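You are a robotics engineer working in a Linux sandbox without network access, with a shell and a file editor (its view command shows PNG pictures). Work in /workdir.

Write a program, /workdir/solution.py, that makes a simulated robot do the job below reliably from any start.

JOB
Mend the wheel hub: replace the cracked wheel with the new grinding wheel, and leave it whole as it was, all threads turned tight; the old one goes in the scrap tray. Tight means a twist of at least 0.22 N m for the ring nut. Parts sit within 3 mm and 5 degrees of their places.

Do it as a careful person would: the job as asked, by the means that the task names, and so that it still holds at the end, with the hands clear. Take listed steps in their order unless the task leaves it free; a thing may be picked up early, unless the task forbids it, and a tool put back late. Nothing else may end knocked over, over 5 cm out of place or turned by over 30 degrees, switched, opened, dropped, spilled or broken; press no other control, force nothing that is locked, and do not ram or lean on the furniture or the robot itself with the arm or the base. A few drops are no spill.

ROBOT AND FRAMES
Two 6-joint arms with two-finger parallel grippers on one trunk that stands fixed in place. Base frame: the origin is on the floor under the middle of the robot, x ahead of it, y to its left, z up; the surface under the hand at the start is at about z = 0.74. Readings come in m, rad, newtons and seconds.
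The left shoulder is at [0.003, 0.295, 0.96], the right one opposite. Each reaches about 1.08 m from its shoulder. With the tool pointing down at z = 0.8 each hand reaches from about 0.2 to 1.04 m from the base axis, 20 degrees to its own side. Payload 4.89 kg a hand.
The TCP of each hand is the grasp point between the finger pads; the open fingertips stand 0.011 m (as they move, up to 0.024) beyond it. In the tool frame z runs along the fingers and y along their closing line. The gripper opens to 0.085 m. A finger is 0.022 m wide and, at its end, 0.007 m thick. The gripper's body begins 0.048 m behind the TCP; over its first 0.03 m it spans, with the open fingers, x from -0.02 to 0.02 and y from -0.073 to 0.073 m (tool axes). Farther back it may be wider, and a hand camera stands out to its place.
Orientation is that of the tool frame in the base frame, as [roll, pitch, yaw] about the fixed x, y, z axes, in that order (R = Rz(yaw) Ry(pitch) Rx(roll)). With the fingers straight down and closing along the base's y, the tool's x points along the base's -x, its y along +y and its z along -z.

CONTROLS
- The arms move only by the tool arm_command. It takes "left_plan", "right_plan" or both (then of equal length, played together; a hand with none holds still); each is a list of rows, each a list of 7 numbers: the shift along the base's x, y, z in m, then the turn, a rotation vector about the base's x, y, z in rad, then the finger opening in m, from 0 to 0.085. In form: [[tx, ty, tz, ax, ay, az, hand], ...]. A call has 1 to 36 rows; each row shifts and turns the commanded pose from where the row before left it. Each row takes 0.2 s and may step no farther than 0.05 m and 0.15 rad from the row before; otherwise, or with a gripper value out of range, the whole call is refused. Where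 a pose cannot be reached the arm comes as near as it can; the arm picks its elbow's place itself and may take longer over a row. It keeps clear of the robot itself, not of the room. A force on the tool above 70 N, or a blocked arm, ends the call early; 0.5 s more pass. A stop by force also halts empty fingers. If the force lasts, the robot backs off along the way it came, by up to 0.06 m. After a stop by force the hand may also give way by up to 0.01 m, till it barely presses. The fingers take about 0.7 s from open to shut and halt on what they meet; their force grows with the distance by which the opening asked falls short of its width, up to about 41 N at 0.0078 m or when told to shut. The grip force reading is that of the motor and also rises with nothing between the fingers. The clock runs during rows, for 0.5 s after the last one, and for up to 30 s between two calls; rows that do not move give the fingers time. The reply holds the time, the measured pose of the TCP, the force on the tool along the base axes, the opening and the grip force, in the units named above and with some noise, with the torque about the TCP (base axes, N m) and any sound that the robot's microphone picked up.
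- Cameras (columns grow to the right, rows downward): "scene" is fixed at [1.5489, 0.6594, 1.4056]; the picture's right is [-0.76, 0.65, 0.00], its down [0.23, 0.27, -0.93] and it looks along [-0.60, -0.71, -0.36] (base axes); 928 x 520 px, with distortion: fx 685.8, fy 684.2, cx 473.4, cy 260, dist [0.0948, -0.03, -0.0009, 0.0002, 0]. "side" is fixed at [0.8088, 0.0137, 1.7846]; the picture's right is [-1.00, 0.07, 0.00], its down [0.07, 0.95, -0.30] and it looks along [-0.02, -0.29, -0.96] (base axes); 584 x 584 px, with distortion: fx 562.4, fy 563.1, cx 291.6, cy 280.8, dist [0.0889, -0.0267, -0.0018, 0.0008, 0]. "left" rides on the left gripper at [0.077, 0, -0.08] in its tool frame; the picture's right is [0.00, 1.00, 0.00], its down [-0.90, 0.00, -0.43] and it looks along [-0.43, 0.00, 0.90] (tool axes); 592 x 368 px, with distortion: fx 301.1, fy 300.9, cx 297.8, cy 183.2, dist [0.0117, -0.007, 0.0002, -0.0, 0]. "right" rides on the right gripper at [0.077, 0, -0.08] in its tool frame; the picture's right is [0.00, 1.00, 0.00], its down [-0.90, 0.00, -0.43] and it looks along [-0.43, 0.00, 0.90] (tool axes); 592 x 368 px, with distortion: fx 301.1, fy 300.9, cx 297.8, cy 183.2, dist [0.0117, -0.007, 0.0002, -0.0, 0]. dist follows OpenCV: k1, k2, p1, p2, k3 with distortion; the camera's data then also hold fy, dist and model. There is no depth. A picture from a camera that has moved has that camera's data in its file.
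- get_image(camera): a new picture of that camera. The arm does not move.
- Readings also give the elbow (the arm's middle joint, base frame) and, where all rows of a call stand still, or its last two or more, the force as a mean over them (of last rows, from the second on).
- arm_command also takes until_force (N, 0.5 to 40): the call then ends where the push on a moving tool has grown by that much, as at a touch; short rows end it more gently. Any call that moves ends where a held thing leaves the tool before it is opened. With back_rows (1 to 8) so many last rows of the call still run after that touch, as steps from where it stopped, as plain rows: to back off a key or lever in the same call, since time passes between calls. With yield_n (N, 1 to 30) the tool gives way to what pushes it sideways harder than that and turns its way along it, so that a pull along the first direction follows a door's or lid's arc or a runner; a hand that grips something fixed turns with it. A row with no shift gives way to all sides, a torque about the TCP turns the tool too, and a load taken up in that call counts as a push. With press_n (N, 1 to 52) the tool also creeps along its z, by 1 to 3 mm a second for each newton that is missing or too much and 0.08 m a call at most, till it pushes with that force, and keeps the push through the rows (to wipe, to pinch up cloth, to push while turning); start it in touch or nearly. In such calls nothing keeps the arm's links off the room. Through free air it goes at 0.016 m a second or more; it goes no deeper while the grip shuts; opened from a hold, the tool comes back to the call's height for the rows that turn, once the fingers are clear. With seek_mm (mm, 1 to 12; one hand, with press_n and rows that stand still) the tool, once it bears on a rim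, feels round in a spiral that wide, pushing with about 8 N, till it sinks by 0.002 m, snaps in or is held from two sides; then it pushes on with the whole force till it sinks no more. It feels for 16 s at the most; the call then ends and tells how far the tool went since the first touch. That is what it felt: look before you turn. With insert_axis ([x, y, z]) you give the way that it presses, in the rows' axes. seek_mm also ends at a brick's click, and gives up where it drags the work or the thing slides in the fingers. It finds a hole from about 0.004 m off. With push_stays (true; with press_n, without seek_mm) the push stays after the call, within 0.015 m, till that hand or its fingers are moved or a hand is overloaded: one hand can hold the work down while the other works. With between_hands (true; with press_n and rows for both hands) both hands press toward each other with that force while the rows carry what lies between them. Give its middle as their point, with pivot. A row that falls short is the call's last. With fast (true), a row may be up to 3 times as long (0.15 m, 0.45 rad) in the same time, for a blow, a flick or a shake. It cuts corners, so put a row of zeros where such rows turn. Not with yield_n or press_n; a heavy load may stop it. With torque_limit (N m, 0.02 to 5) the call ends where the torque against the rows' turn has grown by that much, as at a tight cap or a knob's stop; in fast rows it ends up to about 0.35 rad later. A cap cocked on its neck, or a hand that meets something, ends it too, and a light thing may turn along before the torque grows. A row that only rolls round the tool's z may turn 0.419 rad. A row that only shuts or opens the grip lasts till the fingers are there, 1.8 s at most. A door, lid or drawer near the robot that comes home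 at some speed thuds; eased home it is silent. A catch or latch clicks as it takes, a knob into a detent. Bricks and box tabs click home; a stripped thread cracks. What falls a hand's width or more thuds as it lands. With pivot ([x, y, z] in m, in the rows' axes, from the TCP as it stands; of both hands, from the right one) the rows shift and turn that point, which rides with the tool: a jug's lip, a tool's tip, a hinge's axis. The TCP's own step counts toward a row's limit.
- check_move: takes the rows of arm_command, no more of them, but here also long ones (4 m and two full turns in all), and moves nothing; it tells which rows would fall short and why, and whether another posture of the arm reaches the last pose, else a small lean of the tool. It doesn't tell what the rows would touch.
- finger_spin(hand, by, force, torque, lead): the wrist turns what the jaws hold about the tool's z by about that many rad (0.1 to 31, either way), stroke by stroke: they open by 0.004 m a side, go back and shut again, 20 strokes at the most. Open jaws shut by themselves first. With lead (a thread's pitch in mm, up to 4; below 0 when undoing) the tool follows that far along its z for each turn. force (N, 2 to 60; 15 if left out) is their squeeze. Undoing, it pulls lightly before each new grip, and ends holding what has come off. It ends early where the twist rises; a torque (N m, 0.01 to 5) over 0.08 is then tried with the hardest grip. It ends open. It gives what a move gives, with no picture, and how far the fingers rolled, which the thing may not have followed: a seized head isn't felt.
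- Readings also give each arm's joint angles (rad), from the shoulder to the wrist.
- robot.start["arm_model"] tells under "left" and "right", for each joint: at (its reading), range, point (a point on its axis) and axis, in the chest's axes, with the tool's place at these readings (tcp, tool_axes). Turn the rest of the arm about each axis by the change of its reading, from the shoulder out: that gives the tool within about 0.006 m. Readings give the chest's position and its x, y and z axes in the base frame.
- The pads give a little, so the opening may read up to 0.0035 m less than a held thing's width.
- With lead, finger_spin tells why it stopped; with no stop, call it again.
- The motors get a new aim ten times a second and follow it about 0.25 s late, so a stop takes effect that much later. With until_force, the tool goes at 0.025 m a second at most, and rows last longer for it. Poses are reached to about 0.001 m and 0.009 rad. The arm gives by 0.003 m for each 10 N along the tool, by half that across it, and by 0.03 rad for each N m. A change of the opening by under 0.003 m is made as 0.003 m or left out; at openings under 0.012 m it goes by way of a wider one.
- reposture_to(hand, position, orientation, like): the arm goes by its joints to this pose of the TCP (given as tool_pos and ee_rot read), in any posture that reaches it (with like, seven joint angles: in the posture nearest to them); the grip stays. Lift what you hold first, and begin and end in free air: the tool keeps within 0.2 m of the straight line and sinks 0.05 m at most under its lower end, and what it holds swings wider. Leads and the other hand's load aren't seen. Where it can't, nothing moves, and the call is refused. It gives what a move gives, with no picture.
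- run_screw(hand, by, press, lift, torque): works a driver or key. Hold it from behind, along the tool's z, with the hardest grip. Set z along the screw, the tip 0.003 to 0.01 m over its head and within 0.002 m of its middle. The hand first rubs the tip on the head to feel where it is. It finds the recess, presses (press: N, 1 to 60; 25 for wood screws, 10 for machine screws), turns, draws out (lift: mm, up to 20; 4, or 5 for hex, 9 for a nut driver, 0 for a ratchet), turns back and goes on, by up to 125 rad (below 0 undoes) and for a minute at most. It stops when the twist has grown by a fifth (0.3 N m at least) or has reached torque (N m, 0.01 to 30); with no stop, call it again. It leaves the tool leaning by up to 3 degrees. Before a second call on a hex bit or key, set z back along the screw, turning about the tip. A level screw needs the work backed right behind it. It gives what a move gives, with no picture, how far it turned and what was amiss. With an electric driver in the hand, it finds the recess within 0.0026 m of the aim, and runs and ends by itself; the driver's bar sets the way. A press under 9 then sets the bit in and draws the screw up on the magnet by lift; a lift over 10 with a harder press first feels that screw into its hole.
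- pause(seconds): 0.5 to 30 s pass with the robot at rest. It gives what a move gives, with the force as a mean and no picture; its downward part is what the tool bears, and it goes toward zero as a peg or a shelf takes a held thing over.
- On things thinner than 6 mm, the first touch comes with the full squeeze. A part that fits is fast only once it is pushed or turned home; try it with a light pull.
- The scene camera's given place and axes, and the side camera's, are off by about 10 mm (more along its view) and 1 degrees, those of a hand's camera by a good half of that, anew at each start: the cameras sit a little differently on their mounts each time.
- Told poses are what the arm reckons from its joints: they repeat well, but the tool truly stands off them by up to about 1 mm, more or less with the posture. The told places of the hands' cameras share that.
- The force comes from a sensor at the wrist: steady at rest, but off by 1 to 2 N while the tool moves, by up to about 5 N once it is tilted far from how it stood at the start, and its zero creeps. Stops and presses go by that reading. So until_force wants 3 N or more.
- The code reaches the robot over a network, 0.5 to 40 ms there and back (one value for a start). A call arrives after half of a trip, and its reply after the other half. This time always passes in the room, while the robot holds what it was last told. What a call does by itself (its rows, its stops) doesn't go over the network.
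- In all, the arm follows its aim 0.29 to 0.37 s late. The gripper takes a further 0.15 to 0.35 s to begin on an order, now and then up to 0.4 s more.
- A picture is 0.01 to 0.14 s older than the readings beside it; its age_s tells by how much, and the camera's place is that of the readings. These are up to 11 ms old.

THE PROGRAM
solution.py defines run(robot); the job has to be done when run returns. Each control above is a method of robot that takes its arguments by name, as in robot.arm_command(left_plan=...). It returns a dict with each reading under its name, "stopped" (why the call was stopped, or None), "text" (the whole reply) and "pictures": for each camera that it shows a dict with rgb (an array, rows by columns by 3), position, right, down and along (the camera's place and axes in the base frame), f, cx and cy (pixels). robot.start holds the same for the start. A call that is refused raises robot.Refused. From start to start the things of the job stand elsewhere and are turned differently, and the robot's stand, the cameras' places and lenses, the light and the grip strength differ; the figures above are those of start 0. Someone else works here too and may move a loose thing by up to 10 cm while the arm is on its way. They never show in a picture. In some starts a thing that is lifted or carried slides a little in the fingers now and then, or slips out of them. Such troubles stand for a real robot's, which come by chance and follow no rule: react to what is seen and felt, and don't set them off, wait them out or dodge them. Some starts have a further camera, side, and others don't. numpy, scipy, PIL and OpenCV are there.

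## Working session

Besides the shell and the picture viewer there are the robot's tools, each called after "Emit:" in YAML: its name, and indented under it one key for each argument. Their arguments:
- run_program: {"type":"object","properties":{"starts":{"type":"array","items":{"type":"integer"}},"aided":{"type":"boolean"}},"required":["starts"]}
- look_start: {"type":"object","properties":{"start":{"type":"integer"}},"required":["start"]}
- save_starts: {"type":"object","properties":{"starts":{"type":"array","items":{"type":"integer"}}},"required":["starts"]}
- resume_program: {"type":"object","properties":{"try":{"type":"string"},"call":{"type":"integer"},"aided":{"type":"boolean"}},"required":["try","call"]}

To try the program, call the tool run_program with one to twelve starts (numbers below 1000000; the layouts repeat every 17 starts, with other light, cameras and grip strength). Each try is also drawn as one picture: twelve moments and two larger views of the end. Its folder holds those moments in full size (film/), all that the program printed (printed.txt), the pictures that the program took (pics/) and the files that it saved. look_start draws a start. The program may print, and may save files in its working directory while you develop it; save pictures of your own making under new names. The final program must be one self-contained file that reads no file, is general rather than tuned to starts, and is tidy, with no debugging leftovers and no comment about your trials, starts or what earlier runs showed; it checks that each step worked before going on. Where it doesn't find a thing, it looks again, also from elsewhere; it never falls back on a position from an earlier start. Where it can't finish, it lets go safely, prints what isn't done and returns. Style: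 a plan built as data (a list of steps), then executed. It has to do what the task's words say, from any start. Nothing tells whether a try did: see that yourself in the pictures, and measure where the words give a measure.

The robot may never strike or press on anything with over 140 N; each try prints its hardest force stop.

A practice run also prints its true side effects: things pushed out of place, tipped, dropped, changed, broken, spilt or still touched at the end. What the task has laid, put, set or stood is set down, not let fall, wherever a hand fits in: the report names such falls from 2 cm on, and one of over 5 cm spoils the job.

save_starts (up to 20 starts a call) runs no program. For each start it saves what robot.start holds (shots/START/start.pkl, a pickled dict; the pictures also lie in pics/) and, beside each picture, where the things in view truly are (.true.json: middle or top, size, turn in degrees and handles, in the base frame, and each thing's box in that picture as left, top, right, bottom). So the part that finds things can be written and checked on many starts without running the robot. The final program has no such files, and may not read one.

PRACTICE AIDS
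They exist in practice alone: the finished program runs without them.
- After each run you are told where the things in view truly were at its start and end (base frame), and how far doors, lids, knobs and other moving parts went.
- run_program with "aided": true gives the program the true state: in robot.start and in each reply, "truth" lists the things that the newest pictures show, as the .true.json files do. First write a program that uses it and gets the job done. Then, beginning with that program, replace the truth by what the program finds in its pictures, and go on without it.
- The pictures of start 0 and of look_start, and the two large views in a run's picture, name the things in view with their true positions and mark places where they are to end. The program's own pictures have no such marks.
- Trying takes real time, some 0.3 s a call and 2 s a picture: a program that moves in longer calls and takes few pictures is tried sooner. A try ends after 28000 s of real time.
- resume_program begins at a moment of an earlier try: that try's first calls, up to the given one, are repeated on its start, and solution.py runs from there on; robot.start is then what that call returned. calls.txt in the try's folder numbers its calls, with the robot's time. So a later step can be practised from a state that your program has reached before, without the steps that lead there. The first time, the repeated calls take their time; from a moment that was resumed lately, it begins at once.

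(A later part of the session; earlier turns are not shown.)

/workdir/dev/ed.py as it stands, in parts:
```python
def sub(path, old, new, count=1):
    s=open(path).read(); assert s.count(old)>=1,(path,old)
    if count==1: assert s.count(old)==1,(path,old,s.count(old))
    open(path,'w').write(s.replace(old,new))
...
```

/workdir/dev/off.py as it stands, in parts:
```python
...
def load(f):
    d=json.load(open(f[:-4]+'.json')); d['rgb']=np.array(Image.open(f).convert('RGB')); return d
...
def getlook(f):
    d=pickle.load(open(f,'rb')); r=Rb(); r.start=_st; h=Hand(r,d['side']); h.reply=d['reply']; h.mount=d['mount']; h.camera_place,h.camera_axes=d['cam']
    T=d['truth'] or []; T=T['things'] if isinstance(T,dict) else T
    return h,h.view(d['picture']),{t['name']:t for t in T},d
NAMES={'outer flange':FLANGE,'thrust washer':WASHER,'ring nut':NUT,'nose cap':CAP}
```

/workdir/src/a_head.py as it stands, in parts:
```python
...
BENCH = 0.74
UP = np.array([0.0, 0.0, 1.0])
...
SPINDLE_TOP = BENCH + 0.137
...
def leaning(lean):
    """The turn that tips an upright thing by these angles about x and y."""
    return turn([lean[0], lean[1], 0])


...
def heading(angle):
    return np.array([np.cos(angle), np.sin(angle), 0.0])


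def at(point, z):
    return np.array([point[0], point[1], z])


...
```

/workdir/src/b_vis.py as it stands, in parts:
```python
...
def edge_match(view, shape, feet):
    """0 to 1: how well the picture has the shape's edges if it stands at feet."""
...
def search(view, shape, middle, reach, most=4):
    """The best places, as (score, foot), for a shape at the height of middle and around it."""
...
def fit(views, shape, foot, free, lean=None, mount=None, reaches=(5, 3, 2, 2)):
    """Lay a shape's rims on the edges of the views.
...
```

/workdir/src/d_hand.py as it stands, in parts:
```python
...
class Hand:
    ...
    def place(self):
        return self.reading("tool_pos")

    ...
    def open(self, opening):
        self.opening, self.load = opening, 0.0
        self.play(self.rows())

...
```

View /workdir/runs/031_start30/film.png

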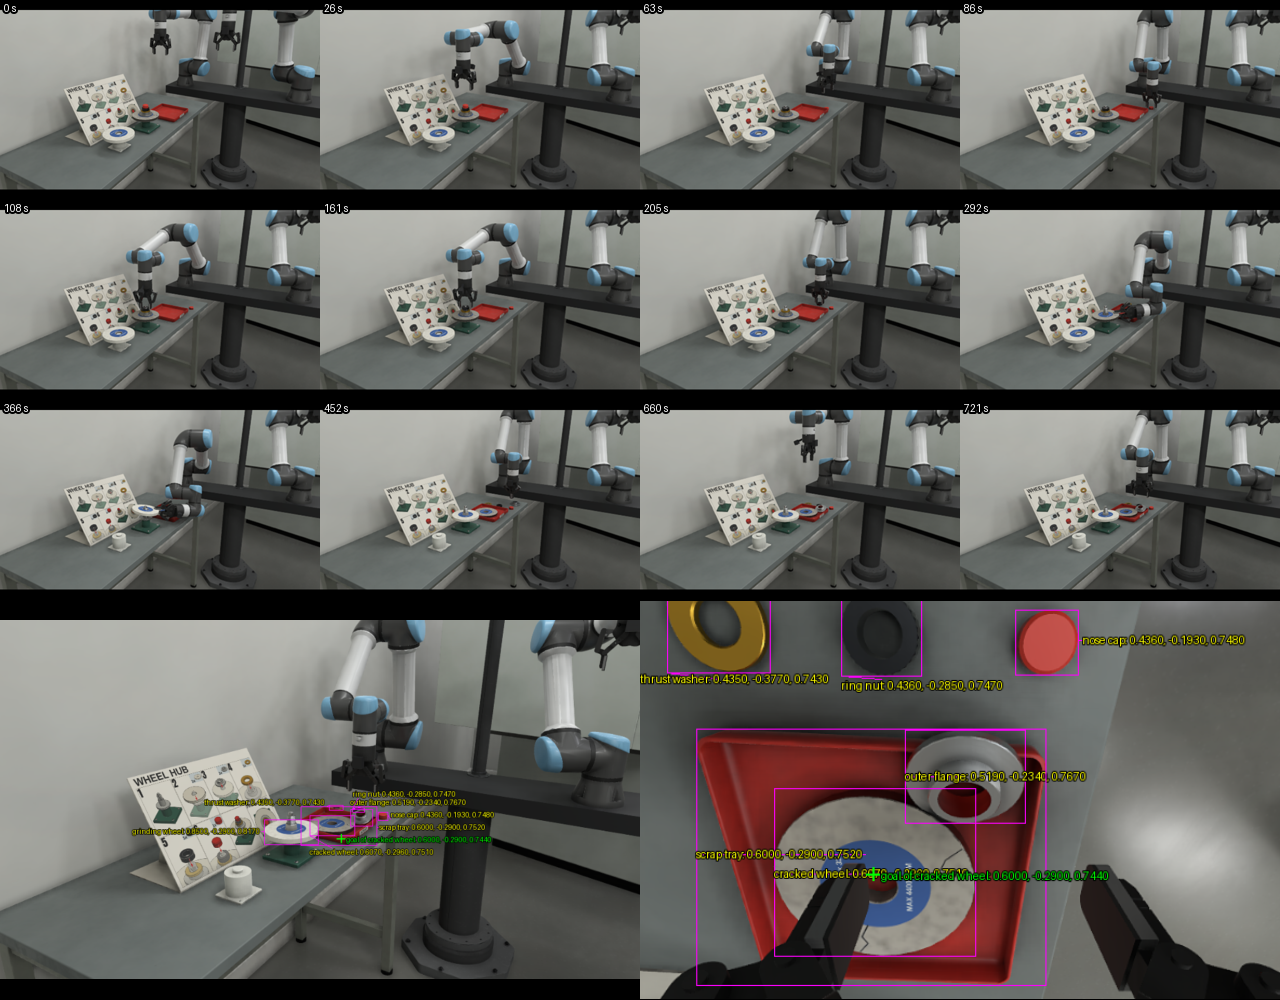

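```bash
cd /workdir && sed -n 332,420p runs/031_start30/log.txt | cut -c1-200 | sed 's/thrust wa.*//; s/array//g' | grep -v "travel<hop" | head -70; cat src/b_vis.py
```

```text
   fit [([ 0.3336, -0.208 ,  0.7418]), ([0., 0.]), ([0., 0., 0., 0., 0., 0.]), np.float64(0.8982)]
478.1 open<pick_up<<lambda>              p=[ 0.3337 -0.2074  0.8587] F=[0.5, 0.6, -0.3] Tz=0.0 w=0.0619   
480.4 travel<go<settle                   p=[ 0.3345 -0.2081  0.8038] F=[0.7, 0.3, -0.4] Tz=0.0 w=0.0619   
481.5 travel<go<settle                   p=[ 0.334  -0.2071  0.8035] F=[0.7, 0.7, 0.0] Tz=-0.03 w=0.0619   
482.6 travel<go<settle                   p=[ 0.3336 -0.2087  0.8037] F=[0.7, 0.5, 0.0] Tz=-0.02 w=0.0619   
484.7 feel<reach_down<pick_up            p=[ 0.3337 -0.2079  0.7725] F=[0.5, 0.1, 0.6] Tz=0.0 w=0.0619  {'until_force': 8} 
485.8 travel<go<settle                   p=[ 0.3333 -0.2078  0.7724] F=[1.1, 0.2, 0.3] Tz=0.0 w=0.0619   
486.9 travel<go<settle                   p=[ 0.3333 -0.2078  0.7724] F=[0.8, 0.5, 0.3] Tz=-0.01 w=0.0619   
488.0 travel<go<settle                   p=[ 0.3339 -0.2087  0.7735] F=[0.7, 0.7, 0.4] Tz=-0.02 w=0.0619   
489.9 open<grasp<pick_up                 p=[ 0.3338 -0.2087  0.7735] F=[0.6, 0.6, 0.9] Tz=-0.02 w=0.0439   
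494.6 travel<carry<bring_to_spindle      p=[ 0.5811 -0.2475  0.8201] F=[0.4, 0.7, 0.3] Tz=-0.03 w=0.0   
496.2 open<locate<pick_up                p=[ 0.5811 -0.2475  0.8201] F=[0.2, 0.5, 0.2] Tz=-0.03 w=0.0853   
LOOK 26 look_down locate
   T grinding  [0.85, -0.29, 0.817] t0; outer fla [0.519, -0.234, 0.767] t22; 
   search [(0.19, ([ 0.5711, -0.2495,  0.74  ])), (0.18, ([ 0.5898, -0.2602,  0.74  ]))]
LOOK 27 look_down locate
   T grinding  [0.85, -0.29, 0.817] t0; outer fla [0.519, -0.234, 0.767] t22; 
   search [(0.61, ([ 0.5171, -0.2335,  0.74  ])), (0.29, ([ 0.7531, -0.3555,  0.74  ]))]
   search [(0.64, ([ 0.5198, -0.2355,  0.758 ])), (0.3, ([ 0.7438, -0.3135,  0.758 ]))]
   search [(0.49, ([ 0.5231, -0.2382,  0.824 ])), (0.32, ([ 0.7758, -0.3148,  0.824 ]))]
LOOK 28 look_down confirm
   T grinding  [0.85, -0.29, 0.817] t0; outer fla [0.519, -0.234, 0.767] t22; 
   search [(0.55, ([ 0.5238, -0.2342,  0.758 ]))]
LOOK 29 look_down confirm
   T grinding  [0.85, -0.29, 0.817] t0; outer fla [0.519, -0.234, 0.767] t22; 
   search [(0.53, ([ 0.5178, -0.2348,  0.758 ]))]
   fit [([ 0.5202, -0.2347,  0.756 ]), ([0., 0.]), ([0., 0., 0., 0., 0., 0.]), np.float64(0.5315)]
LOOK 30 look_down confirm
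   T grinding  [0.85, -0.29, 0.817] t0; outer fla [0.519, -0.234, 0.767] t22; 
   search [(0.51, ([ 0.5224, -0.2295,  0.74  ]))]
LOOK 31 look_down confirm
   T grinding  [0.85, -0.29, 0.817] t0; outer fla [0.519, -0.234, 0.767] t22; 
   search [(0.47, ([ 0.5264, -0.2315,  0.74  ]))]
   fit [([ 0.5219, -0.233 ,  0.7536]), ([0., 0.]), ([0., 0., 0., 0., 0., 0.]), np.float64(0.4461)]
LOOK 32 look_down locate
   T grinding  [0.85, -0.29, 0.817] t0; outer fla [0.519, -0.234, 0.767] t22; 
   search [(0.68, ([ 0.5124, -0.2295,  0.74  ])), (0.44, ([ 0.4418, -0.2888,  0.74  ]))]
   search [(0.71, ([ 0.5164, -0.2342,  0.758 ])), (0.45, ([ 0.4498, -0.2908,  0.758 ]))]
   search [(0.49, ([ 0.5344, -0.2515,  0.824 ])), (0.43, ([ 0.4784, -0.2982,  0.824 ]))]
LOOK 33 look_down confirm
   T grinding  [0.85, -0.29, 0.817] t0; outer fla [0.519, -0.234, 0.767] t22; 
   search [(0.54, ([ 0.5204, -0.2355,  0.758 ]))]
LOOK 34 look_down confirm
   T grinding  [0.85, -0.29, 0.817] t0; outer fla [0.519, -0.234, 0.767] t22; 
   search [(0.53, ([ 0.5198, -0.2348,  0.758 ]))]
   fit [([ 0.5206, -0.2345,  0.7554]), ([0., 0.]), ([0., 0., 0., 0., 0., 0.]), np.float64(0.5287)]
LOOK 35 look_down confirm
   T grinding  [0.85, -0.29, 0.817] t0; outer fla [0.519, -0.234, 0.767] t22; 
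   search [(0.49, ([ 0.5258, -0.2282,  0.74  ]))]
LOOK 36 look_down confirm
   T grinding  [0.85, -0.29, 0.817] t0; outer fla [0.519, -0.234, 0.767] t22; 
   search [(0.46, ([ 0.5264, -0.2322,  0.74  ]))]
   fit [([ 0.5208, -0.2335,  0.7544]), ([0., 0.]), ([0., 0., 0., 0., 0., 0.]), np.float64(0.4821)]
LOOK 37 look_down locate
   T grinding  [0.85, -0.29, 0.817] t0; outer fla [0.519, -0.234, 0.767] t22; 
   search [(0.63, ([ 0.5191, -0.2388,  0.74  ])), (0.47, ([ 0.4411, -0.2822,  0.74  ]))]
   search [(0.66, ([ 0.5164, -0.2362,  0.758 ])), (0.46, ([ 0.4491, -0.2775,  0.758 ]))]
   search [(0.51, ([ 0.5318, -0.2235,  0.824 ])), (0.42, ([ 0.4731, -0.2522,  0.824 ]))]
LOOK 38 look_down confirm
   T grinding  [0.85, -0.29, 0.817] t0; outer fla [0.519, -0.234, 0.767] t22; 
   search [(0.56, ([ 0.5204, -0.2348,  0.758 ]))]
LOOK 39 look_down confirm
   T grinding  [0.85, -0.29, 0.817] t0; outer fla [0.519, -0.234, 0.767] t22; 
   search [(0.52, ([ 0.5184, -0.2348,  0.758 ]))]
   fit [([ 0.5206, -0.2346,  0.7551]), ([0., 0.]), ([0., 0., 0., 0., 0., 0.]), np.float64(0.5401)]
LOOK 40 look_down confirm
   T grinding  [0.85, -0.29, 0.817] t0; outer fla [0.519, -0.234, 0.767] t22; 
   search [(0.49, ([ 0.5258, -0.2282,  0.74  ]))]
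LOOK 41 look_down confirm
   T grinding  [0.85, -0.29, 0.817] t0; outer fla [0.519, -0.234, 0.767] t22; 
# ---------------------------------------------------------------- seeing

def camera_axes(picture):
    axes = np.array([picture[key] for key in ("right", "down", "along")], float)
    return Rotation.from_matrix(axes).as_matrix()


class View:
    """A picture with its camera.

    mount is the shift and turn of a hand camera from its told pose; fingers are convex bodies,
    given by their corners, that stand in the picture.
    """

    def __init__(self, picture, mount=np.zeros(6), fingers=()):
        self.told, self.told_axes = np.array(picture["position"], float), camera_axes(picture)
        self.focus = np.array([picture["f"], picture.get("fy", picture["f"])], float)
        self.centre = np.array([picture["cx"], picture["cy"]], float)
        self.dist = np.array(picture.get("dist", np.zeros(5)), float)
        self.remount(mount)
        self.soft = cv2.GaussianBlur(np.asarray(picture["rgb"], np.float32)[..., :3], (0, 0), .9)
        self.size = np.array(self.soft.shape[1::-1])
        self.colours = self._colours(self.soft)
        self.tone = np.log(self.soft + .4 * np.median(self.soft) + 5)
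        self.dx = cv2.Sobel(self.tone, cv2.CV_32F, 1, 0, scale=1 / 8)
        self.dy = cv2.Sobel(self.tone, cv2.CV_32F, 0, 1, scale=1 / 8)
        self.grain = float(np.median(np.linalg.norm(self.dx, axis=2))) + .002
        clear = np.ones(self.size[::-1], np.uint8)
        for corners in fingers:
            cv2.fillConvexPoly(clear, cv2.convexHull(self.project(corners).astype(np.int32)), 0)
        self.clear = cv2.erode(clear, np.ones((5, 5), np.uint8), borderValue=0).astype(bool)

    def remount(self, mount):
        self.place = self.told + self.told_axes.T @ mount[:3]
        self.axes = turn(mount[3:]) @ self.told_axes

    @staticmethod
    def _colours(soft):
        logs = np.log(soft + 6)
        warm, cool = logs[..., 0] - logs[..., 1], logs[..., 2] - logs[..., 1]
        greyish = (abs(warm) < .4) & (abs(cool) < .5)
        if greyish.any():
            warm, cool = warm - np.median(warm[greyish]), cool - np.median(cool[greyish])
        bright = soft.max(axis=2)
        plain = (abs(warm) < .25) & (abs(cool) < .3)
        return {"red": (warm > .55) & (warm > -1.3 * cool),
                "gold": (cool < -.45) & (warm > .05) & (warm < -cool),
                "blue": cool - warm > .35,
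                "plain": plain,
                "dark": (bright < .85 * np.median(bright)) & (abs(warm) < .4) & (abs(cool) < .4)}

    def project(self, points):
        local = (points - self.place) @ self.axes.T
        flat = local[..., :2] / np.maximum(local[..., 2:], 1e-3)
        flat = np.clip(flat, -4, 4)
        x, y = flat[..., 0], flat[..., 1]
        k1, k2, p1, p2, k3 = self.dist
        r2 = np.minimum(x * x + y * y, 2.0)
        gain = 1 + r2 * (k1 + r2 * (k2 + r2 * k3))
        bent = np.stack([x * gain + 2 * p1 * x * y + p2 * (r2 + 2 * x * x),
                         y * gain + 2 * p2 * x * y + p1 * (r2 + 2 * y * y)], -1)
        return np.where(local[..., 2:] > .01, bent * self.focus + self.centre, -1e3)

    def rays(self, pixels):
        """The directions in which these pixels look."""
        flat = cv2.undistortPoints(((pixels - self.centre) / self.focus)[:, None], np.eye(3), self.dist)
        rays = np.c_[flat[:, 0], np.ones(len(flat))] @ self.axes
        return rays / np.linalg.norm(rays, axis=1, keepdims=True)

    def index(self, pixels):
        whole = np.clip(np.rint(pixels).astype(int), 0, self.size - 1)
        return whole[..., 1], whole[..., 0]

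    def slope(self, pixels, normals):
        """How sharply the colour changes at these pixels along these directions."""
        where = [pixels[..., 1], pixels[..., 0]]
        total = 0
        for channel in range(3):
            dx, dy = (map_coordinates(d[..., channel], where, order=1, mode="nearest")
                      for d in (self.dx, self.dy))
            total = total + (dx * normals[..., 0] + dy * normals[..., 1]) ** 2
        return np.sqrt(total)


def circles(rims, count):
    """Points round these (radius, height) circles, and the way that each circle runs there."""
    angles = np.arange(count) * 2 * np.pi / count
    ring = np.c_[np.cos(angles), np.sin(angles), np.zeros(count)]
    points = np.concatenate([radius * ring + height * UP for radius, height in rims])
    return points, np.tile(np.cross(UP, ring), (len(rims), 1))


def unhidden(shape, points, eye):
    """Which points of a shape its own solids leave in sight; eye is counted from its foot."""
    ray = eye[..., None, :] - points
    rise = np.maximum(ray[..., 2], 1e-4)
    nearest = -(points[:, :2] * ray[..., :2]).sum(-1) / ((ray[..., :2] ** 2).sum(-1) + 1e-12)
    seen = np.ones(ray.shape[:-1], bool)
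    for radius, bottom, top in shape.solids:
        enter = np.maximum(bottom - points[:, 2], 0) / rise
        leave = np.maximum((top - points[:, 2]) / rise, enter)
        least, first, last = (np.linalg.norm(points[:, :2] + far[..., None] * ray[..., :2], axis=-1)
                              for far in (np.clip(nearest, enter, leave), enter, leave))
        seen &= ((top <= points[:, 2] + .0015) | (least > radius - .0002)
                 | (np.maximum(first, last) < shape.bore + .0002))
    return seen


def outline(view, shape, feet, count, lean=np.eye(3)):
    """The rims of a shape standing at feet: points, pixels, edge normals and which show."""
    points, runs = circles(shape.rims, count)
    world = feet[..., None, :] + points @ lean.T
    pixels = view.project(world)
    along = view.project(world + 1e-4 * runs @ lean.T) - pixels
    normals = along[..., ::-1] * [1, -1] / (np.linalg.norm(along, axis=-1, keepdims=True) + 1e-9)
    shown = unhidden(shape, points, (view.place - feet) @ lean) & view.clear[view.index(pixels)]
    return points, pixels, normals, shown


def colour_match(view, shape, feet):
    """0 to 1: how well the picture has the shape's colours if it stands at feet."""
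    match = np.ones(len(feet))
    for colour, radius, height, share in shape.patches:
        live = np.flatnonzero(match > .3)
        points, _ = circles([(radius, height)], 16)
        where = view.index(view.project(feet[live, None] + points))
        shown = view.clear[where]
        hits = (view.colours[colour][where] & shown).sum(1) / np.maximum(shown.sum(1), 10)
        match[live] *= np.minimum(hits / share, 1)
    return match


def edge_match(view, shape, feet):
    """0 to 1: how well the picture has the shape's edges if it stands at feet."""
    _, pixels, normals, shown = outline(view, shape, feet, 32)
    where = view.index(pixels)
    dx, dy = view.dx[where], view.dy[where]
    nx, ny = normals[..., :1], normals[..., 1:]
    across = np.linalg.norm(dx * nx + dy * ny, axis=-1)
    along = np.linalg.norm(dy * nx - dx * ny, axis=-1)
    strength = np.maximum(across - along, 0)
    strength = strength / (strength + 2.5 * view.grain)
    return (strength * shown).sum(1) / np.maximum(shown.sum(1), .4 * shown.shape[1])


def grid(middle, reach, step):
    ticks = np.arange(-reach, reach + step / 2, step)
    x, y = np.meshgrid(ticks, ticks)
    return np.asarray(middle) + np.c_[x.ravel(), y.ravel(), np.zeros(x.size)]


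def search(view, shape, middle, reach, most=4):
    """The best places, as (score, foot), for a shape at the height of middle and around it."""
    step = max(.002, reach / 150)
    feet = grid(middle, reach, step)
    colour = colour_match(view, shape, feet)
    feet, colour = feet[colour > .5], colour[colour > .5]
    if not len(feet):
        return []
    scores = colour * np.concatenate([edge_match(view, shape, feet[i:i + 2000])
                                      for i in range(0, len(feet), 2000)])
    found = []
    while len(found) < most and scores.max() > 0:
        near = grid(feet[scores.argmax()], step, step / 3)
        fine = colour_match(view, shape, near) * edge_match(view, shape, near)
        found.append((float(fine.max()), near[fine.argmax()]))
        scores[np.linalg.norm(feet - found[-1][1], axis=1) < .02] = 0
    return sorted(found, key=lambda item: -item[0])


def trace(view, shape, foot, lean, reach):
    """The picture's edges within reach pixels of the rims: points, edges, normals, share found."""
    points, pixels, normals, shown = outline(view, shape, foot, 72, lean)
    points, pixels, normals = points[shown], pixels[shown], normals[shown]
    shifts = np.arange(-reach - .5, reach + .6, .5)
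    slope = view.slope(pixels[:, None] + shifts[:, None] * normals[:, None], normals[:, None])
    before, here, after = slope[:, :-2], slope[:, 1:-1], slope[:, 2:]
    peaks = here * ((here >= before) & (here > after) & (here > 2.5 * view.grain))
    best = (peaks * np.exp(-.5 * (shifts[1:-1] / reach) ** 2)).argmax(1)
    rows = np.arange(len(best))
    found = peaks[rows, best] > 0
    wide = view.slope(pixels[:, None] + (shifts[1 + best, None] + [-1, 0, 1])[..., None]
                      * normals[:, None], normals[:, None])
    bend = np.minimum(wide[:, 0] - 2 * wide[:, 1] + wide[:, 2], -1e-9)
    shift = shifts[1 + best] + np.clip((wide[:, 0] - wide[:, 2]) / (2 * bend), -.5, .5)
    edges = pixels + shift[:, None] * normals
    share = (found & (abs(shift) < 1.5)).sum() / max(len(found), .3 * len(shown))
    return points[found], edges[found], normals[found], share


def fit(views, shape, foot, free, lean=None, mount=None, reaches=(5, 3, 2, 2)):
    """Lay a shape's rims on the edges of the views.

    free: how far the foot may be off in x, y and z.  A lean, and the hand camera's mount, are
    fitted too where they are given.  Gives foot, lean, mount and the share of the rims that met
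    an edge.
    """
    start = np.r_[foot, np.zeros(2) if lean is None else lean, np.zeros(6)]
    spread = np.r_[free, np.full(2, .2) * (lean is not None), MOUNT_PLAY * (mount is not None)]
    loose = spread > 0
    state = np.r_[start[:5], np.zeros(6) if mount is None else mount]

    def unpack(values):
        state[loose] = start[loose] + values * spread[loose]
        if mount is not None:
            for view in views:
                view.remount(state[5:])
        return state[:3], leaning(state[3:5])

    def misses(values):
        place, tilt = unpack(values)
        errors = np.concatenate([((view.project(place + points @ tilt.T) - edges) * normals).sum(1)
                                 for view, (points, edges, normals, _) in zip(views, traces)])
        return np.r_[np.sign(errors) * np.sqrt(np.log1p((errors / .7) ** 2)), values]

    values = (state - start)[loose] / spread[loose]
    for reach in reaches:
        traces = [trace(view, shape, *unpack(values), reach) for view in views]
        values = least_squares(misses, values, max_nfev=15).x
    place, tilt = unpack(values)
    share = np.mean([trace(view, shape, place, tilt, 2)[3] for view in views])
    return place.copy(), state[3:5].copy(), state[5:].copy(), float(share)


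def rough_mount(views, shape, foot):
    """A first foot and mount, from where each of these views by itself puts a shape."""
    middle = shape.height / 2 * UP
    sights = [(view, view.project(found + middle))
              for view in views for _, found in search(view, shape, foot, .04, 1)]

    def misses(values):
        for view, _ in sights:
            view.remount(values[2:] * MOUNT_PLAY)
        point = foot + middle + at(values[:2], 0) * .02
        return np.concatenate([(view.project(point) - pixel) / 2 for view, pixel in sights] + [values])

    values = least_squares(misses, np.zeros(8), loss="soft_l1").x
    return foot + at(values[:2], 0) * .02, values[2:] * MOUNT_PLAY


def edge_on(view, radius, middle, way):
    """How far a level disc, seen edge on, has moved along way, by the near end of its rim."""
    slides = np.arange(.015, -.006, -.0002)
    toward = middle + slides[:, None] * way - view.place
    reach = np.hypot(toward[:, 0], toward[:, 1])
    side = np.sign(np.cross(way, toward[0])[2])
    angles = np.arctan2(toward[:, 1], toward[:, 0]) + side * np.arcsin(radius / reach)
    ends = at(view.place, middle[2]) + reach.mean() * np.array([heading(a) for a in angles])
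    pixels = view.project(ends + np.linspace(-.003, .003, 7)[:, None, None] * UP)
    normals = np.gradient(pixels, axis=1)
    normals /= np.linalg.norm(normals, axis=-1, keepdims=True)
    peaks, found = find_peaks(view.slope(pixels, normals).mean(0), prominence=3 * view.grain, wlen=13)
    sharp = found["prominences"]
    return slides[peaks[sharp > .5 * sharp.max()][0]] if len(peaks) else 0.0


def label_poses(view):
    """The (foot, lean) poses of a wheel whose label would show as one of the blue patches."""
    def misses(pose, rays):
        normal = leaning(pose[3:])[:, 2]
        far = (pose[:3] - view.place) @ normal / (rays @ normal)
        return np.linalg.norm(view.place + far[:, None] * rays - pose[:3], axis=1) - LABEL

    blue, poses = view.colours["blue"].astype(np.uint8), []
    for patch in cv2.findContours(blue, cv2.RETR_EXTERNAL, cv2.CHAIN_APPROX_NONE)[0]:
        if cv2.contourArea(patch) < 400:
            continue
        rays = view.rays(patch[::3, 0])
        middle = rays.mean(0)
        middle = view.place + middle * LABEL / np.linalg.norm(rays - middle, axis=1).max()
        for lean in (0, 0), (.6, 0), (-.6, 0), (0, .6), (0, -.6):
            pose = least_squares(misses, np.r_[middle, lean], args=(rays,), loss="cauchy",
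                                 f_scale=.002, x_scale=[.01] * 3 + [.1] * 2, max_nfev=60).x
            foot, lean = pose[:3] - WHEEL.height * leaning(pose[3:])[:, 2], pose[3:]
            known = any(np.linalg.norm(foot - other) + .1 * np.linalg.norm(lean - other_lean) < .005
                        for other, other_lean in poses)
            if BENCH - .04 < foot[2] < SPINDLE_TOP + .04 and not known:
                poses.append((foot, lean))
    return poses


def from_above(view, image, middle, reach, step):
    """An image of the view laid out on the level plane through middle, and where it is known."""
    points = grid(middle, reach, step)
    side = int(round(np.sqrt(len(points))))
    where = view.index(view.project(points).reshape(side, side, 2))
    return image[where], view.clear[where], points.reshape(side, side, 3)


def find_tray(view, middle, reach):
    """The square that best covers the red of the view: share of it seen red, middle, heading."""
    step = max(.002, reach / 120)
    reach += 1.5 * TRAY_HALF
    high, known, points = from_above(view, view.colours["red"], at(middle, TRAY_RIM), reach, step)
    low, known_low, _ = from_above(view, view.colours["red"], at(middle, BENCH), reach, step)
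    votes = np.where(high & low, 1, -.4).astype(np.float32) * (known & known_low)
    side = int(round(TRAY_HALF / step)) * 2 + 1
    centre = ((len(votes) - 1) / 2,) * 2
    best = (0.0, at(middle, TRAY_FLOOR), 0.0)
    for degrees in np.arange(0, 90, 1.5):
        warp = cv2.getRotationMatrix2D(centre, degrees, 1)
        cover = cv2.boxFilter(cv2.warpAffine(votes, warp, votes.shape), -1, (side, side),
                              borderType=cv2.BORDER_CONSTANT)
        if cover.max() > best[0]:
            rows, columns = np.nonzero(cover > cover.max() - .002)
            pixel = cv2.invertAffineTransform(warp) @ [columns.mean(), rows.mean(), 1]
            best = (float(cover.max()), at(points[0, 0, :2] + pixel * step, TRAY_FLOOR),
                    np.radians(degrees))
    return best


def bare_bench(view, seed, room):
    """Points with that much bare bench round them, on the stretch of bench nearest to seed."""
    step = .004
    smooth = cv2.GaussianBlur(view.tone, (0, 0), 1.2)
    slope = np.sqrt((cv2.Sobel(smooth, cv2.CV_32F, 1, 0, scale=1 / 8) ** 2
                     + cv2.Sobel(smooth, cv2.CV_32F, 0, 1, scale=1 / 8) ** 2).sum(2))
    marked = (slope > max(.016, 4 * np.median(slope))) | ~view.colours["plain"]
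    marked = cv2.dilate(marked.astype(np.uint8), np.ones((3, 3), np.uint8)).astype(bool)
    marked, known, points = from_above(view, marked, at(seed, BENCH), .36, step)
    free = np.pad(known & ~marked, 1).astype(np.uint8)
    roomy = cv2.distanceTransform(free, cv2.DIST_L2, 5)[1:-1, 1:-1] * step > room
    if not roomy.any():
        return np.zeros((0, 3))
    _, labels = cv2.connectedComponents(roomy.astype(np.uint8))
    nearest = np.linalg.norm(points[roomy] - at(seed, BENCH), axis=1).argmin()
    return points[labels == labels[roomy][nearest]]
```

```bash
cd /workdir && cat > dev/t15.py <<'E'
import re,glob,numpy as np
key={'cap':'nose cap','nut':'ring nut','washer':'thrust wa','flange':'outer fla'}
for d in sorted(glob.glob('runs/02[0-6]*')+glob.glob('runs/03*')):
    try: L=open(d+'/log.txt').read().split('\n')
    except: continue
    step=''
    for i,l in enumerate(L):
        if l.startswith('=='): step=l[3:]
        m=re.match(r'([\d.]+) (\S+)\s+p=(\[.*?\]) F=.* w=(\S+)',l)
        if m and float(m[4])<.004 and 'open<' not in m[2][:5]:
            part=[k for k in key if k in step]
            prev=[re.match(r'([\d.]+) (\S+)\s+p=(\[.*?\])',x) for x in L[:i]]; prev=[p for p in prev if p][-1]
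            seen=None
            if part:
                for x in L[i:i+25]:
                    s=re.search(key[part[0]]+r' (\[.*?\] t\w+)',x)
                    if s: seen=s[1]; break
            print(d[5:],step[:22],m[2][:30],'from',prev[3],'at',m[3],'dt',round(float(m[1])-float(prev[1]),1),'->',seen)
E
python3 dev/t15.py | cut -c1-200; ls runs | wc -l; grep -l slipped runs/0[23]*/printed.txt | tr '\n' ' '
```

```text
022_start12 unscrew the nut travel<carry<set_aside from [ 0.8009 -0.2905  0.9201] at [ 0.3818 -0.278   0.7854] dt 6.8 -> [0.391, -0.278, 0.747] t0
022_start4 put the washer on travel<carry<bring_to_spindle from [ 0.3803 -0.3221  0.7616] at [ 0.4301 -0.3123  0.8106] dt 2.7 -> [0.38, -0.321, 0.743] t0
022_start6 put the washer on travel<carry<bring_to_spindle from [ 0.3791 -0.42    0.7616] at [ 0.4354 -0.4087  0.8106] dt 2.9 -> [0.38, -0.415, 0.743] t0
026_start19 take the washer off lift_off<pick_up<<lambda> from [ 0.7999 -0.2402  0.9168] at [ 0.8    -0.2402  0.917 ] dt 0.9 -> [0.8, -0.24, 0.847] t0
026_start19 fetch the new wheel travel<go<fetch_new_wheel from [ 0.977  -0.1944  0.8421] at [ 0.9226 -0.1614  0.9213] dt 3.0 -> None
026_start6 take the cap off travel<carry<set_aside from [ 0.7995 -0.3396  0.9201] at [ 0.3791 -0.245   0.7857] dt 7.3 -> [0.372, -0.245, 0.748] t0
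031_start12 take the cap off travel<carry<set_aside from [ 0.8013 -0.2903  0.9206] at [ 0.6528 -0.2548  0.8375] dt 4.3 -> [0.683, -0.258, 0.748] t0
031_start19 take the cap off feel<feel_to<set_down from [ 0.3803 -0.142   0.7859] at [ 0.3803 -0.1416  0.7801] dt 1.7 -> [0.382, -0.147, 0.748] t0
031_start19 unscrew the nut travel<carry<set_aside from [ 0.7997 -0.2399  0.9191] at [ 0.7211 -0.2378  0.8915] dt 3.1 -> [0.742, -0.233, 0.831] t0
031_start19 start the nut travel<carry<bring_to_spindle from [ 0.3808 -0.2292  0.7644] at [ 0.4281 -0.2306  0.8132] dt 2.8 -> [0.379, -0.247, 0.747] t0
031_start19 start the nut travel<carry<bring_to_spindle from [ 0.3793 -0.2467  0.7648] at [ 0.4205 -0.2455  0.8134] dt 2.8 -> [0.377, -0.255, 0.747] t0
031_start30 take the cap off travel<carry<set_aside from [ 0.8499 -0.2905  0.9208] at [ 0.4363 -0.1931  0.7861] dt 7.0 -> [0.461, -0.217, 0.748] t0
031_start30 put the flange on travel<carry<bring_to_spindle from [ 0.3073 -0.202   0.7724] at [ 0.3854 -0.2143  0.8205] dt 3.2 -> [0.334, -0.208, 0.75] t0
031_start30 put the flange on travel<carry<bring_to_spindle from [ 0.3338 -0.2087  0.7735] at [ 0.5811 -0.2475  0.8201] dt 4.7 -> [0.519, -0.234, 0.767] t22
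78
runs/021_start1/printed.txt runs/022_start12/printed.txt runs/022_start4/printed.txt runs/022_start6/printed.txt runs/026_start19/printed.txt runs/026_start6/printed.txt runs/027_start2/printed.txt runs/028_start3/printed.txt runs/031_start12/printed.txt runs/031_start19/printed.txt runs/031_start30/printed.txt 
```

```bash
cd /workdir && cat src/c_arm.py dev/ed.py; python3 - <<'E'
import pickle
d=pickle.load(open('/workdir/runs/031_start30/look28.pkl','rb'))
T=d['truth']; T=T['things'] if isinstance(T,dict) else T
print([t for t in T if 'flange' in t['name']])
E
```

```text
# ---------------------------------------------------------------- reaching

def downward(yaw):
    """Fingers straight down, with the hand camera looking toward yaw."""
    return turn(yaw * UP) @ np.diag([-1.0, 1.0, -1.0])


def sideways(yaw, pitch, front):
    """Fingers toward yaw, pitched down, one over the other, with the camera to the front."""
    z = heading(yaw) * np.cos(pitch) - UP * np.sin(pitch)
    x = front * heading(yaw + np.pi / 2)
    return np.c_[x, np.cross(z, x), z]


def line_of_balls(a, b, radius, count):
    return np.c_[np.linspace(a, b, count), np.full(count, radius)]


class Arm:
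    """The kinematics of one arm."""

    def __init__(self, start, side):
        model, chest = start["arm_model"][side], np.array(start["chest position"])
        self.range = np.array(model["range"])
        self.points, self.axes = np.array(model["point"]) + chest, np.array(model["axis"], float)
        self.tcp, self.tool = np.array(model["tcp"]) + chest, np.array(model["tool_axes"]).T
        self.points, self.axes, self.tcp, self.tool = self.forward(-np.array(model["at"]))
        self.base = self.points[0]
        self.sense = np.sign(self.axes[0, 2])
        self.upper = self.points[3, 2] - self.base[2]
        self.lower = self.points[4, 2] - self.points[3, 2]
        self.aside = self.points[5, 1] - self.base[1]
        self.link = self.points[6, 0] - self.points[5, 0]
        self.hand = abs(self.tcp[1] - self.points[5, 1])

    def forward(self, joints):
        """The joints' points and axes, the TCP and the tool's axes."""
        spin, shift, points, axes = np.eye(3), np.zeros(3), [], []
        for point, axis, angle in zip(self.points, self.axes, joints):
            points.append(spin @ point + shift)
            axes.append(spin @ axis)
            step = turn(axis * angle)
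            shift, spin = spin @ (point - step @ point) + shift, spin @ step
        return np.array(points), np.array(axes), spin @ self.tcp + shift, spin @ self.tool

    def joints(self, place, tool, level=False):
        """Joint angles for a pose, or None.

        The forearm ends behind the wrist, or above it in the posture for level fingers.
        """
        z = tool[:, 2]
        wrist = place - self.hand * z - self.base
        if np.hypot(*wrist[:2]) < abs(self.aside) + .02:
            return None
        swing = np.arctan2(wrist[1], wrist[0]) - np.arcsin(self.aside / np.hypot(*wrist[:2]))
        ahead = heading(swing)
        link = np.cross(z, np.cross(UP, ahead))
        link /= np.linalg.norm(link) + 1e-9
        link *= np.sign(-link[2] if level else link @ ahead)
        out, up = (wrist - self.link * link) @ ahead, (wrist - self.link * link)[2]
        fold = (out ** 2 + up ** 2 - self.upper ** 2 - self.lower ** 2) / (2 * self.upper * self.lower)
        if abs(fold) > 1:
            return None
        elbow = np.arccos(fold)
        lift = np.arctan2(out, up) - np.arctan2(self.lower * np.sin(elbow),
                                                self.upper + self.lower * fold)
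        bend = lift + elbow - np.arctan2(-link[2], link @ ahead)
        bend = (bend - self.range[4, 0]) % (2 * np.pi) + self.range[4, 0]
        joints = np.array([self.sense * swing, lift, 0, elbow, bend, 0, 0])
        for joint, column in ((5, 2), (6, 0)):
            _, axes, _, now = self.forward(joints)
            joints[joint] = np.arctan2(np.cross(now[:, column], tool[:, column]) @ axes[joint],
                                       now[:, column] @ tool[:, column])
        within = np.all(joints >= self.range[:, 0]) and np.all(joints <= self.range[:, 1])
        return joints if within and .19 < elbow < 2.76 and .3 < abs(joints[5]) < 2.69 else None

    def balls(self, joints, opening):
        """Forearm, wrist, camera and knuckles as balls: rows of x, y, z, radius."""
        points, _, tcp, tool = self.forward(joints)
        z = tool[:, 2]
        wrist = tcp - self.hand * z
        balls = [line_of_balls(points[3], points[4], .042, 14),
                 line_of_balls(points[4] + .16 * (points[4] - points[5]), points[5], .042, 6),
                 line_of_balls(points[5], wrist + .1 * (wrist - points[5]), .042, 5),
                 line_of_balls(wrist - .02 * z, tcp - .10 * z, .041, 9),
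                 [np.r_[tcp + tool @ [.077, 0, -.085], .028]],
                 [np.r_[tcp + tool @ [-.045, 0, -.095], .025]]]
        wide = opening / .085
        knuckle = np.array([.013, .057 + .006 * wide, -.064 - .022 * wide])
        joint = np.array([.013, .026 + opening / 2, fingertip(opening) - .051])
        for mirror in ([1, 1, 1], [-1, 1, 1], [1, -1, 1], [-1, -1, 1]):
            balls.append(line_of_balls(tcp + tool @ (knuckle * mirror),
                                       tcp + tool @ (joint * mirror), .007, 4))
        return np.concatenate(balls)


def gap_to(beyond):
    """Distance to a solid, from how far each point lies beyond each of its faces."""
    return np.linalg.norm(np.maximum(beyond, 0), axis=1) + np.minimum(beyond.max(1), 0)


def gap_to_box(points, middle, yaw, half, top):
    local = (points - middle) @ turn(yaw * UP)
    return gap_to(np.c_[abs(local[:, :2]) - half, points[:, 2] - top])


def gap_to_post(points, middle, radius, top):
    return gap_to(np.c_[np.linalg.norm((points - middle)[:, :2], axis=1) - radius,
                        points[:, 2] - top])


def sub(path, old, new, count=1):
    s=open(path).read(); assert s.count(old)>=1,(path,old)
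    if count==1: assert s.count(old)==1,(path,old,s.count(old))
    open(path,'w').write(s.replace(old,new))
def cut(path, a, b, new):
    s=open(path).read(); i=s.index(a); j=s.index(b,i) if b else len(s); open(path,'w').write(s[:i]+new+s[j:])
H,V,A,D,J,R=['/workdir/src/'+n+'.py' for n in('a_head','b_vis','c_arm','d_hand','e_job','f_run')]
[{'name': 'outer flange', 'centre': [0.519, -0.234, 0.767], 'size': [0.075, 0.075, 0.02], 'yaw': 177.0, 'tilt': 22, 'foot_top_z': [0.743, 0.791]}]
```

```bash
cd /workdir && cp -r src dev/src_v3 && python3 - <<'E'
import sys; sys.path.insert(0,'dev')
from ed import *
sub(V,'''def rough_mount(''','''def resting_pose(views, shape, near):
    """Foot, lean and share of the rims seen, for a shape that stands or leans near a place."""
    ray = near - views[-1].place
    column = near + np.outer(np.arange(BENCH, SPINDLE_TOP, .002) - near[2], ray / ray[2])
    foot = column[sum(edge_match(view, shape, column) for view in views).argmax()]
    fits = [fit(views, shape, foot, (.005, .005, .005))]
    if fits[0][3] < .8:
        for angle, count in (.3, 6), (.65, 8):
            for way in np.arange(count) * 2 * np.pi / count:
                lean = angle * heading(way)[:2]
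                start = foot + shape.height / 2 * (UP - leaning(lean)[:, 2])
                fits.append(fit(views, shape, start, (.01, .01, .01), lean, reaches=(8, 5, 3, 2, 2)))
    foot, lean, _, share = max(fits, key=lambda found: found[3] - .05 * found[1].any())
    return foot, lean, share


def rough_mount(''')
E
cat > dev/t16.py <<'E'
from off import *
import re
key={'cap':'nose cap','nut':'ring nut','washer':'thrust washer','flange':'outer flange'}
for d in sorted(sum([glob.glob(f'/workdir/runs/{a}*') for a in sys.argv[1:]],[])):
    L=open(d+'/log.txt').read().split('\n'); step=''; pair=[]
    for i,l in enumerate(L):
        if l.startswith('=='): step=l[3:]; pair=[]
        if l.startswith('LOOK') and 'confirm' not in l: pair=[]
        if l.startswith('LOOK') and 'confirm' in l:
            pair.append(int(l.split()[1]))
            if len(pair)==2:
                name=[key[k] for k in key if k in step][0]; part=NAMES[name]
                looks=[getlook(f'{d}/look{n:02d}.pkl') for n in pair]; pair=[]
                vs=[x[1] for x in looks]; T=looks[1][2].get(name)
                h=search(vs[1],part.shape,at(looks[1][0].place,looks[1][0].place[2]-.12),.03,1)
                if not h: print('none'); continue
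                t=time.time(); f,lean,sh=resting_pose(vs,part.shape,h[0][1])
                c=f+leaning(lean)[:,2]*part.shape.height/2
                print(d[14:],name[-6:],'true',T and T['centre'],T and T.get('tilt'),'err',T and np.round((c-T['centre'])*1e3,1),'lean',np.degrees(lean).round(),'share',round(sh,2),round(time.time()-t,1))
E
cd dev && python3 t16.py 031 026
```

```text
026_start17 ng nut true [0.395, -0.243, 0.747] 0 err [-0.2  0.3 -0.5] lean [0. 0.] share 0.91 0.1
026_start19 washer true [0.8, -0.24, 0.847] 0 err [-0.7  0.2 13.4] lean [  2. -23.] share 0.64 2.9
026_start19 washer true [0.8, -0.24, 0.847] 0 err [ 10.5  15.2 -30.6] lean [0. 0.] share 0.48 2.8
026_start19 washer true [0.8, -0.24, 0.847] 0 err [-1.   0.6 14.1] lean [ -3. -23.] share 0.6 2.8
026_start19 washer true [0.8, -0.24, 0.847] 0 err [ 0.5 -0.2  0.7] lean [0. 0.] share 0.72 2.8
026_start19 washer true [0.8, -0.24, 0.847] 0 err [ 14.8   1.3 -12.5] lean [0. 0.] share 0.44 2.7
026_start6 se cap true [0.372, -0.245, 0.748] 0 err [-0.9 -0.3  2.1] lean [0. 0.] share 0.91 0.1
031_start12 se cap true [0.683, -0.258, 0.748] 0 err [ 0.  -0.8  2.8] lean [0. 0.] share 0.8 0.1
031_start19 se cap true [0.382, -0.147, 0.748] 0 err [ 0.2 -0.   2. ] lean [0. 0.] share 0.88 0.1
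031_start19 ng nut true [0.742, -0.233, 0.831] 0 err [0.3 0.3 0. ] lean [0. 0.] share 0.88 0.1
031_start19 ng nut true [0.379, -0.247, 0.747] 0 err [0.2 0.3 0. ] lean [0. 0.] share 0.88 0.1
031_start19 ng nut true [0.377, -0.255, 0.747] 0 err [-0.2 -0.1  0.1] lean [0. 0.] share 0.87 0.1
031_start27 ng nut true [0.345, -0.128, 0.747] 0 err [ 0.5 -0.5 -0.3] lean [0. 0.] share 0.88 0.1
031_start30 se cap true [0.461, -0.217, 0.748] 0 err [-0.1 -0.9  2.2] lean [0. 0.] share 0.93 0.1
031_start30 flange true [0.308, -0.202, 0.75] 0 err [-0.4  0.1  1.8] lean [0. 0.] share 0.89 0.1
031_start30 flange true [0.334, -0.208, 0.75] 0 err [-0.4 -0.   1.7] lean [0. 0.] share 0.9 0.1
031_start30 flange true [0.519, -0.234, 0.767] 22 err [ 0.5 -0.7  1.3] lean [ 1. 22.] share 0.91 3.1
031_start30 flange true [0.519, -0.234, 0.767] 22 err [ 0.9 -0.7  0.4] lean [ 1. 22.] share 0.88 3.1
031_start30 flange true [0.519, -0.234, 0.767] 22 err [ 0.6 -0.7  1. ] lean [ 1. 22.] share 0.91 2.9
031_start30 flange true [0.519, -0.234, 0.767] 22 err [ 0.6 -0.7  1.4] lean [ 0. 22.] share 0.9 3.1
031_start30 flange true [0.519, -0.234, 0.767] 22 err [ 0.7 -0.8  0.7] lean [ 1. 22.] share 0.93 3.0
031_start30 flange true [0.519, -0.234, 0.767] 22 err [ 0.3 -0.8  1.7] lean [ 0. 22.] share 0.91 3.0
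031_start30 flange true [0.519, -0.234, 0.767] 22 err [ 0.5 -0.7  1. ] lean [ 1. 22.] share 0.89 2.8
031_start30 flange true [0.519, -0.234, 0.767] 22 err [ 0.5 -0.8  1.5] lean [ 0. 22.] share 0.9 2.9
031_start30 flange true [0.519, -0.234, 0.767] 22 err [ 0.5 -0.5  1.1] lean [ 1. 22.] share 0.93 3.0
031_start30 flange true [0.519, -0.234, 0.767] 22 err [ 0.5 -0.7  1.2] lean [ 1. 22.] share 0.9 2.8
031_start30 flange true [0.519, -0.234, 0.767] 22 err [ 0.4 -0.6  1.1] lean [ 1. 22.] share 0.91 2.7
031_start30 flange true [0.519, -0.234, 0.767] 22 err [ 0.6 -0.7  1. ] lean [ 1. 22.] share 0.93 2.8
031_start31 se cap true [0.362, -0.003, 0.748] 0 err [0.5 0.7 2.2] lean [0. 0.] share 0.89 0.1
```

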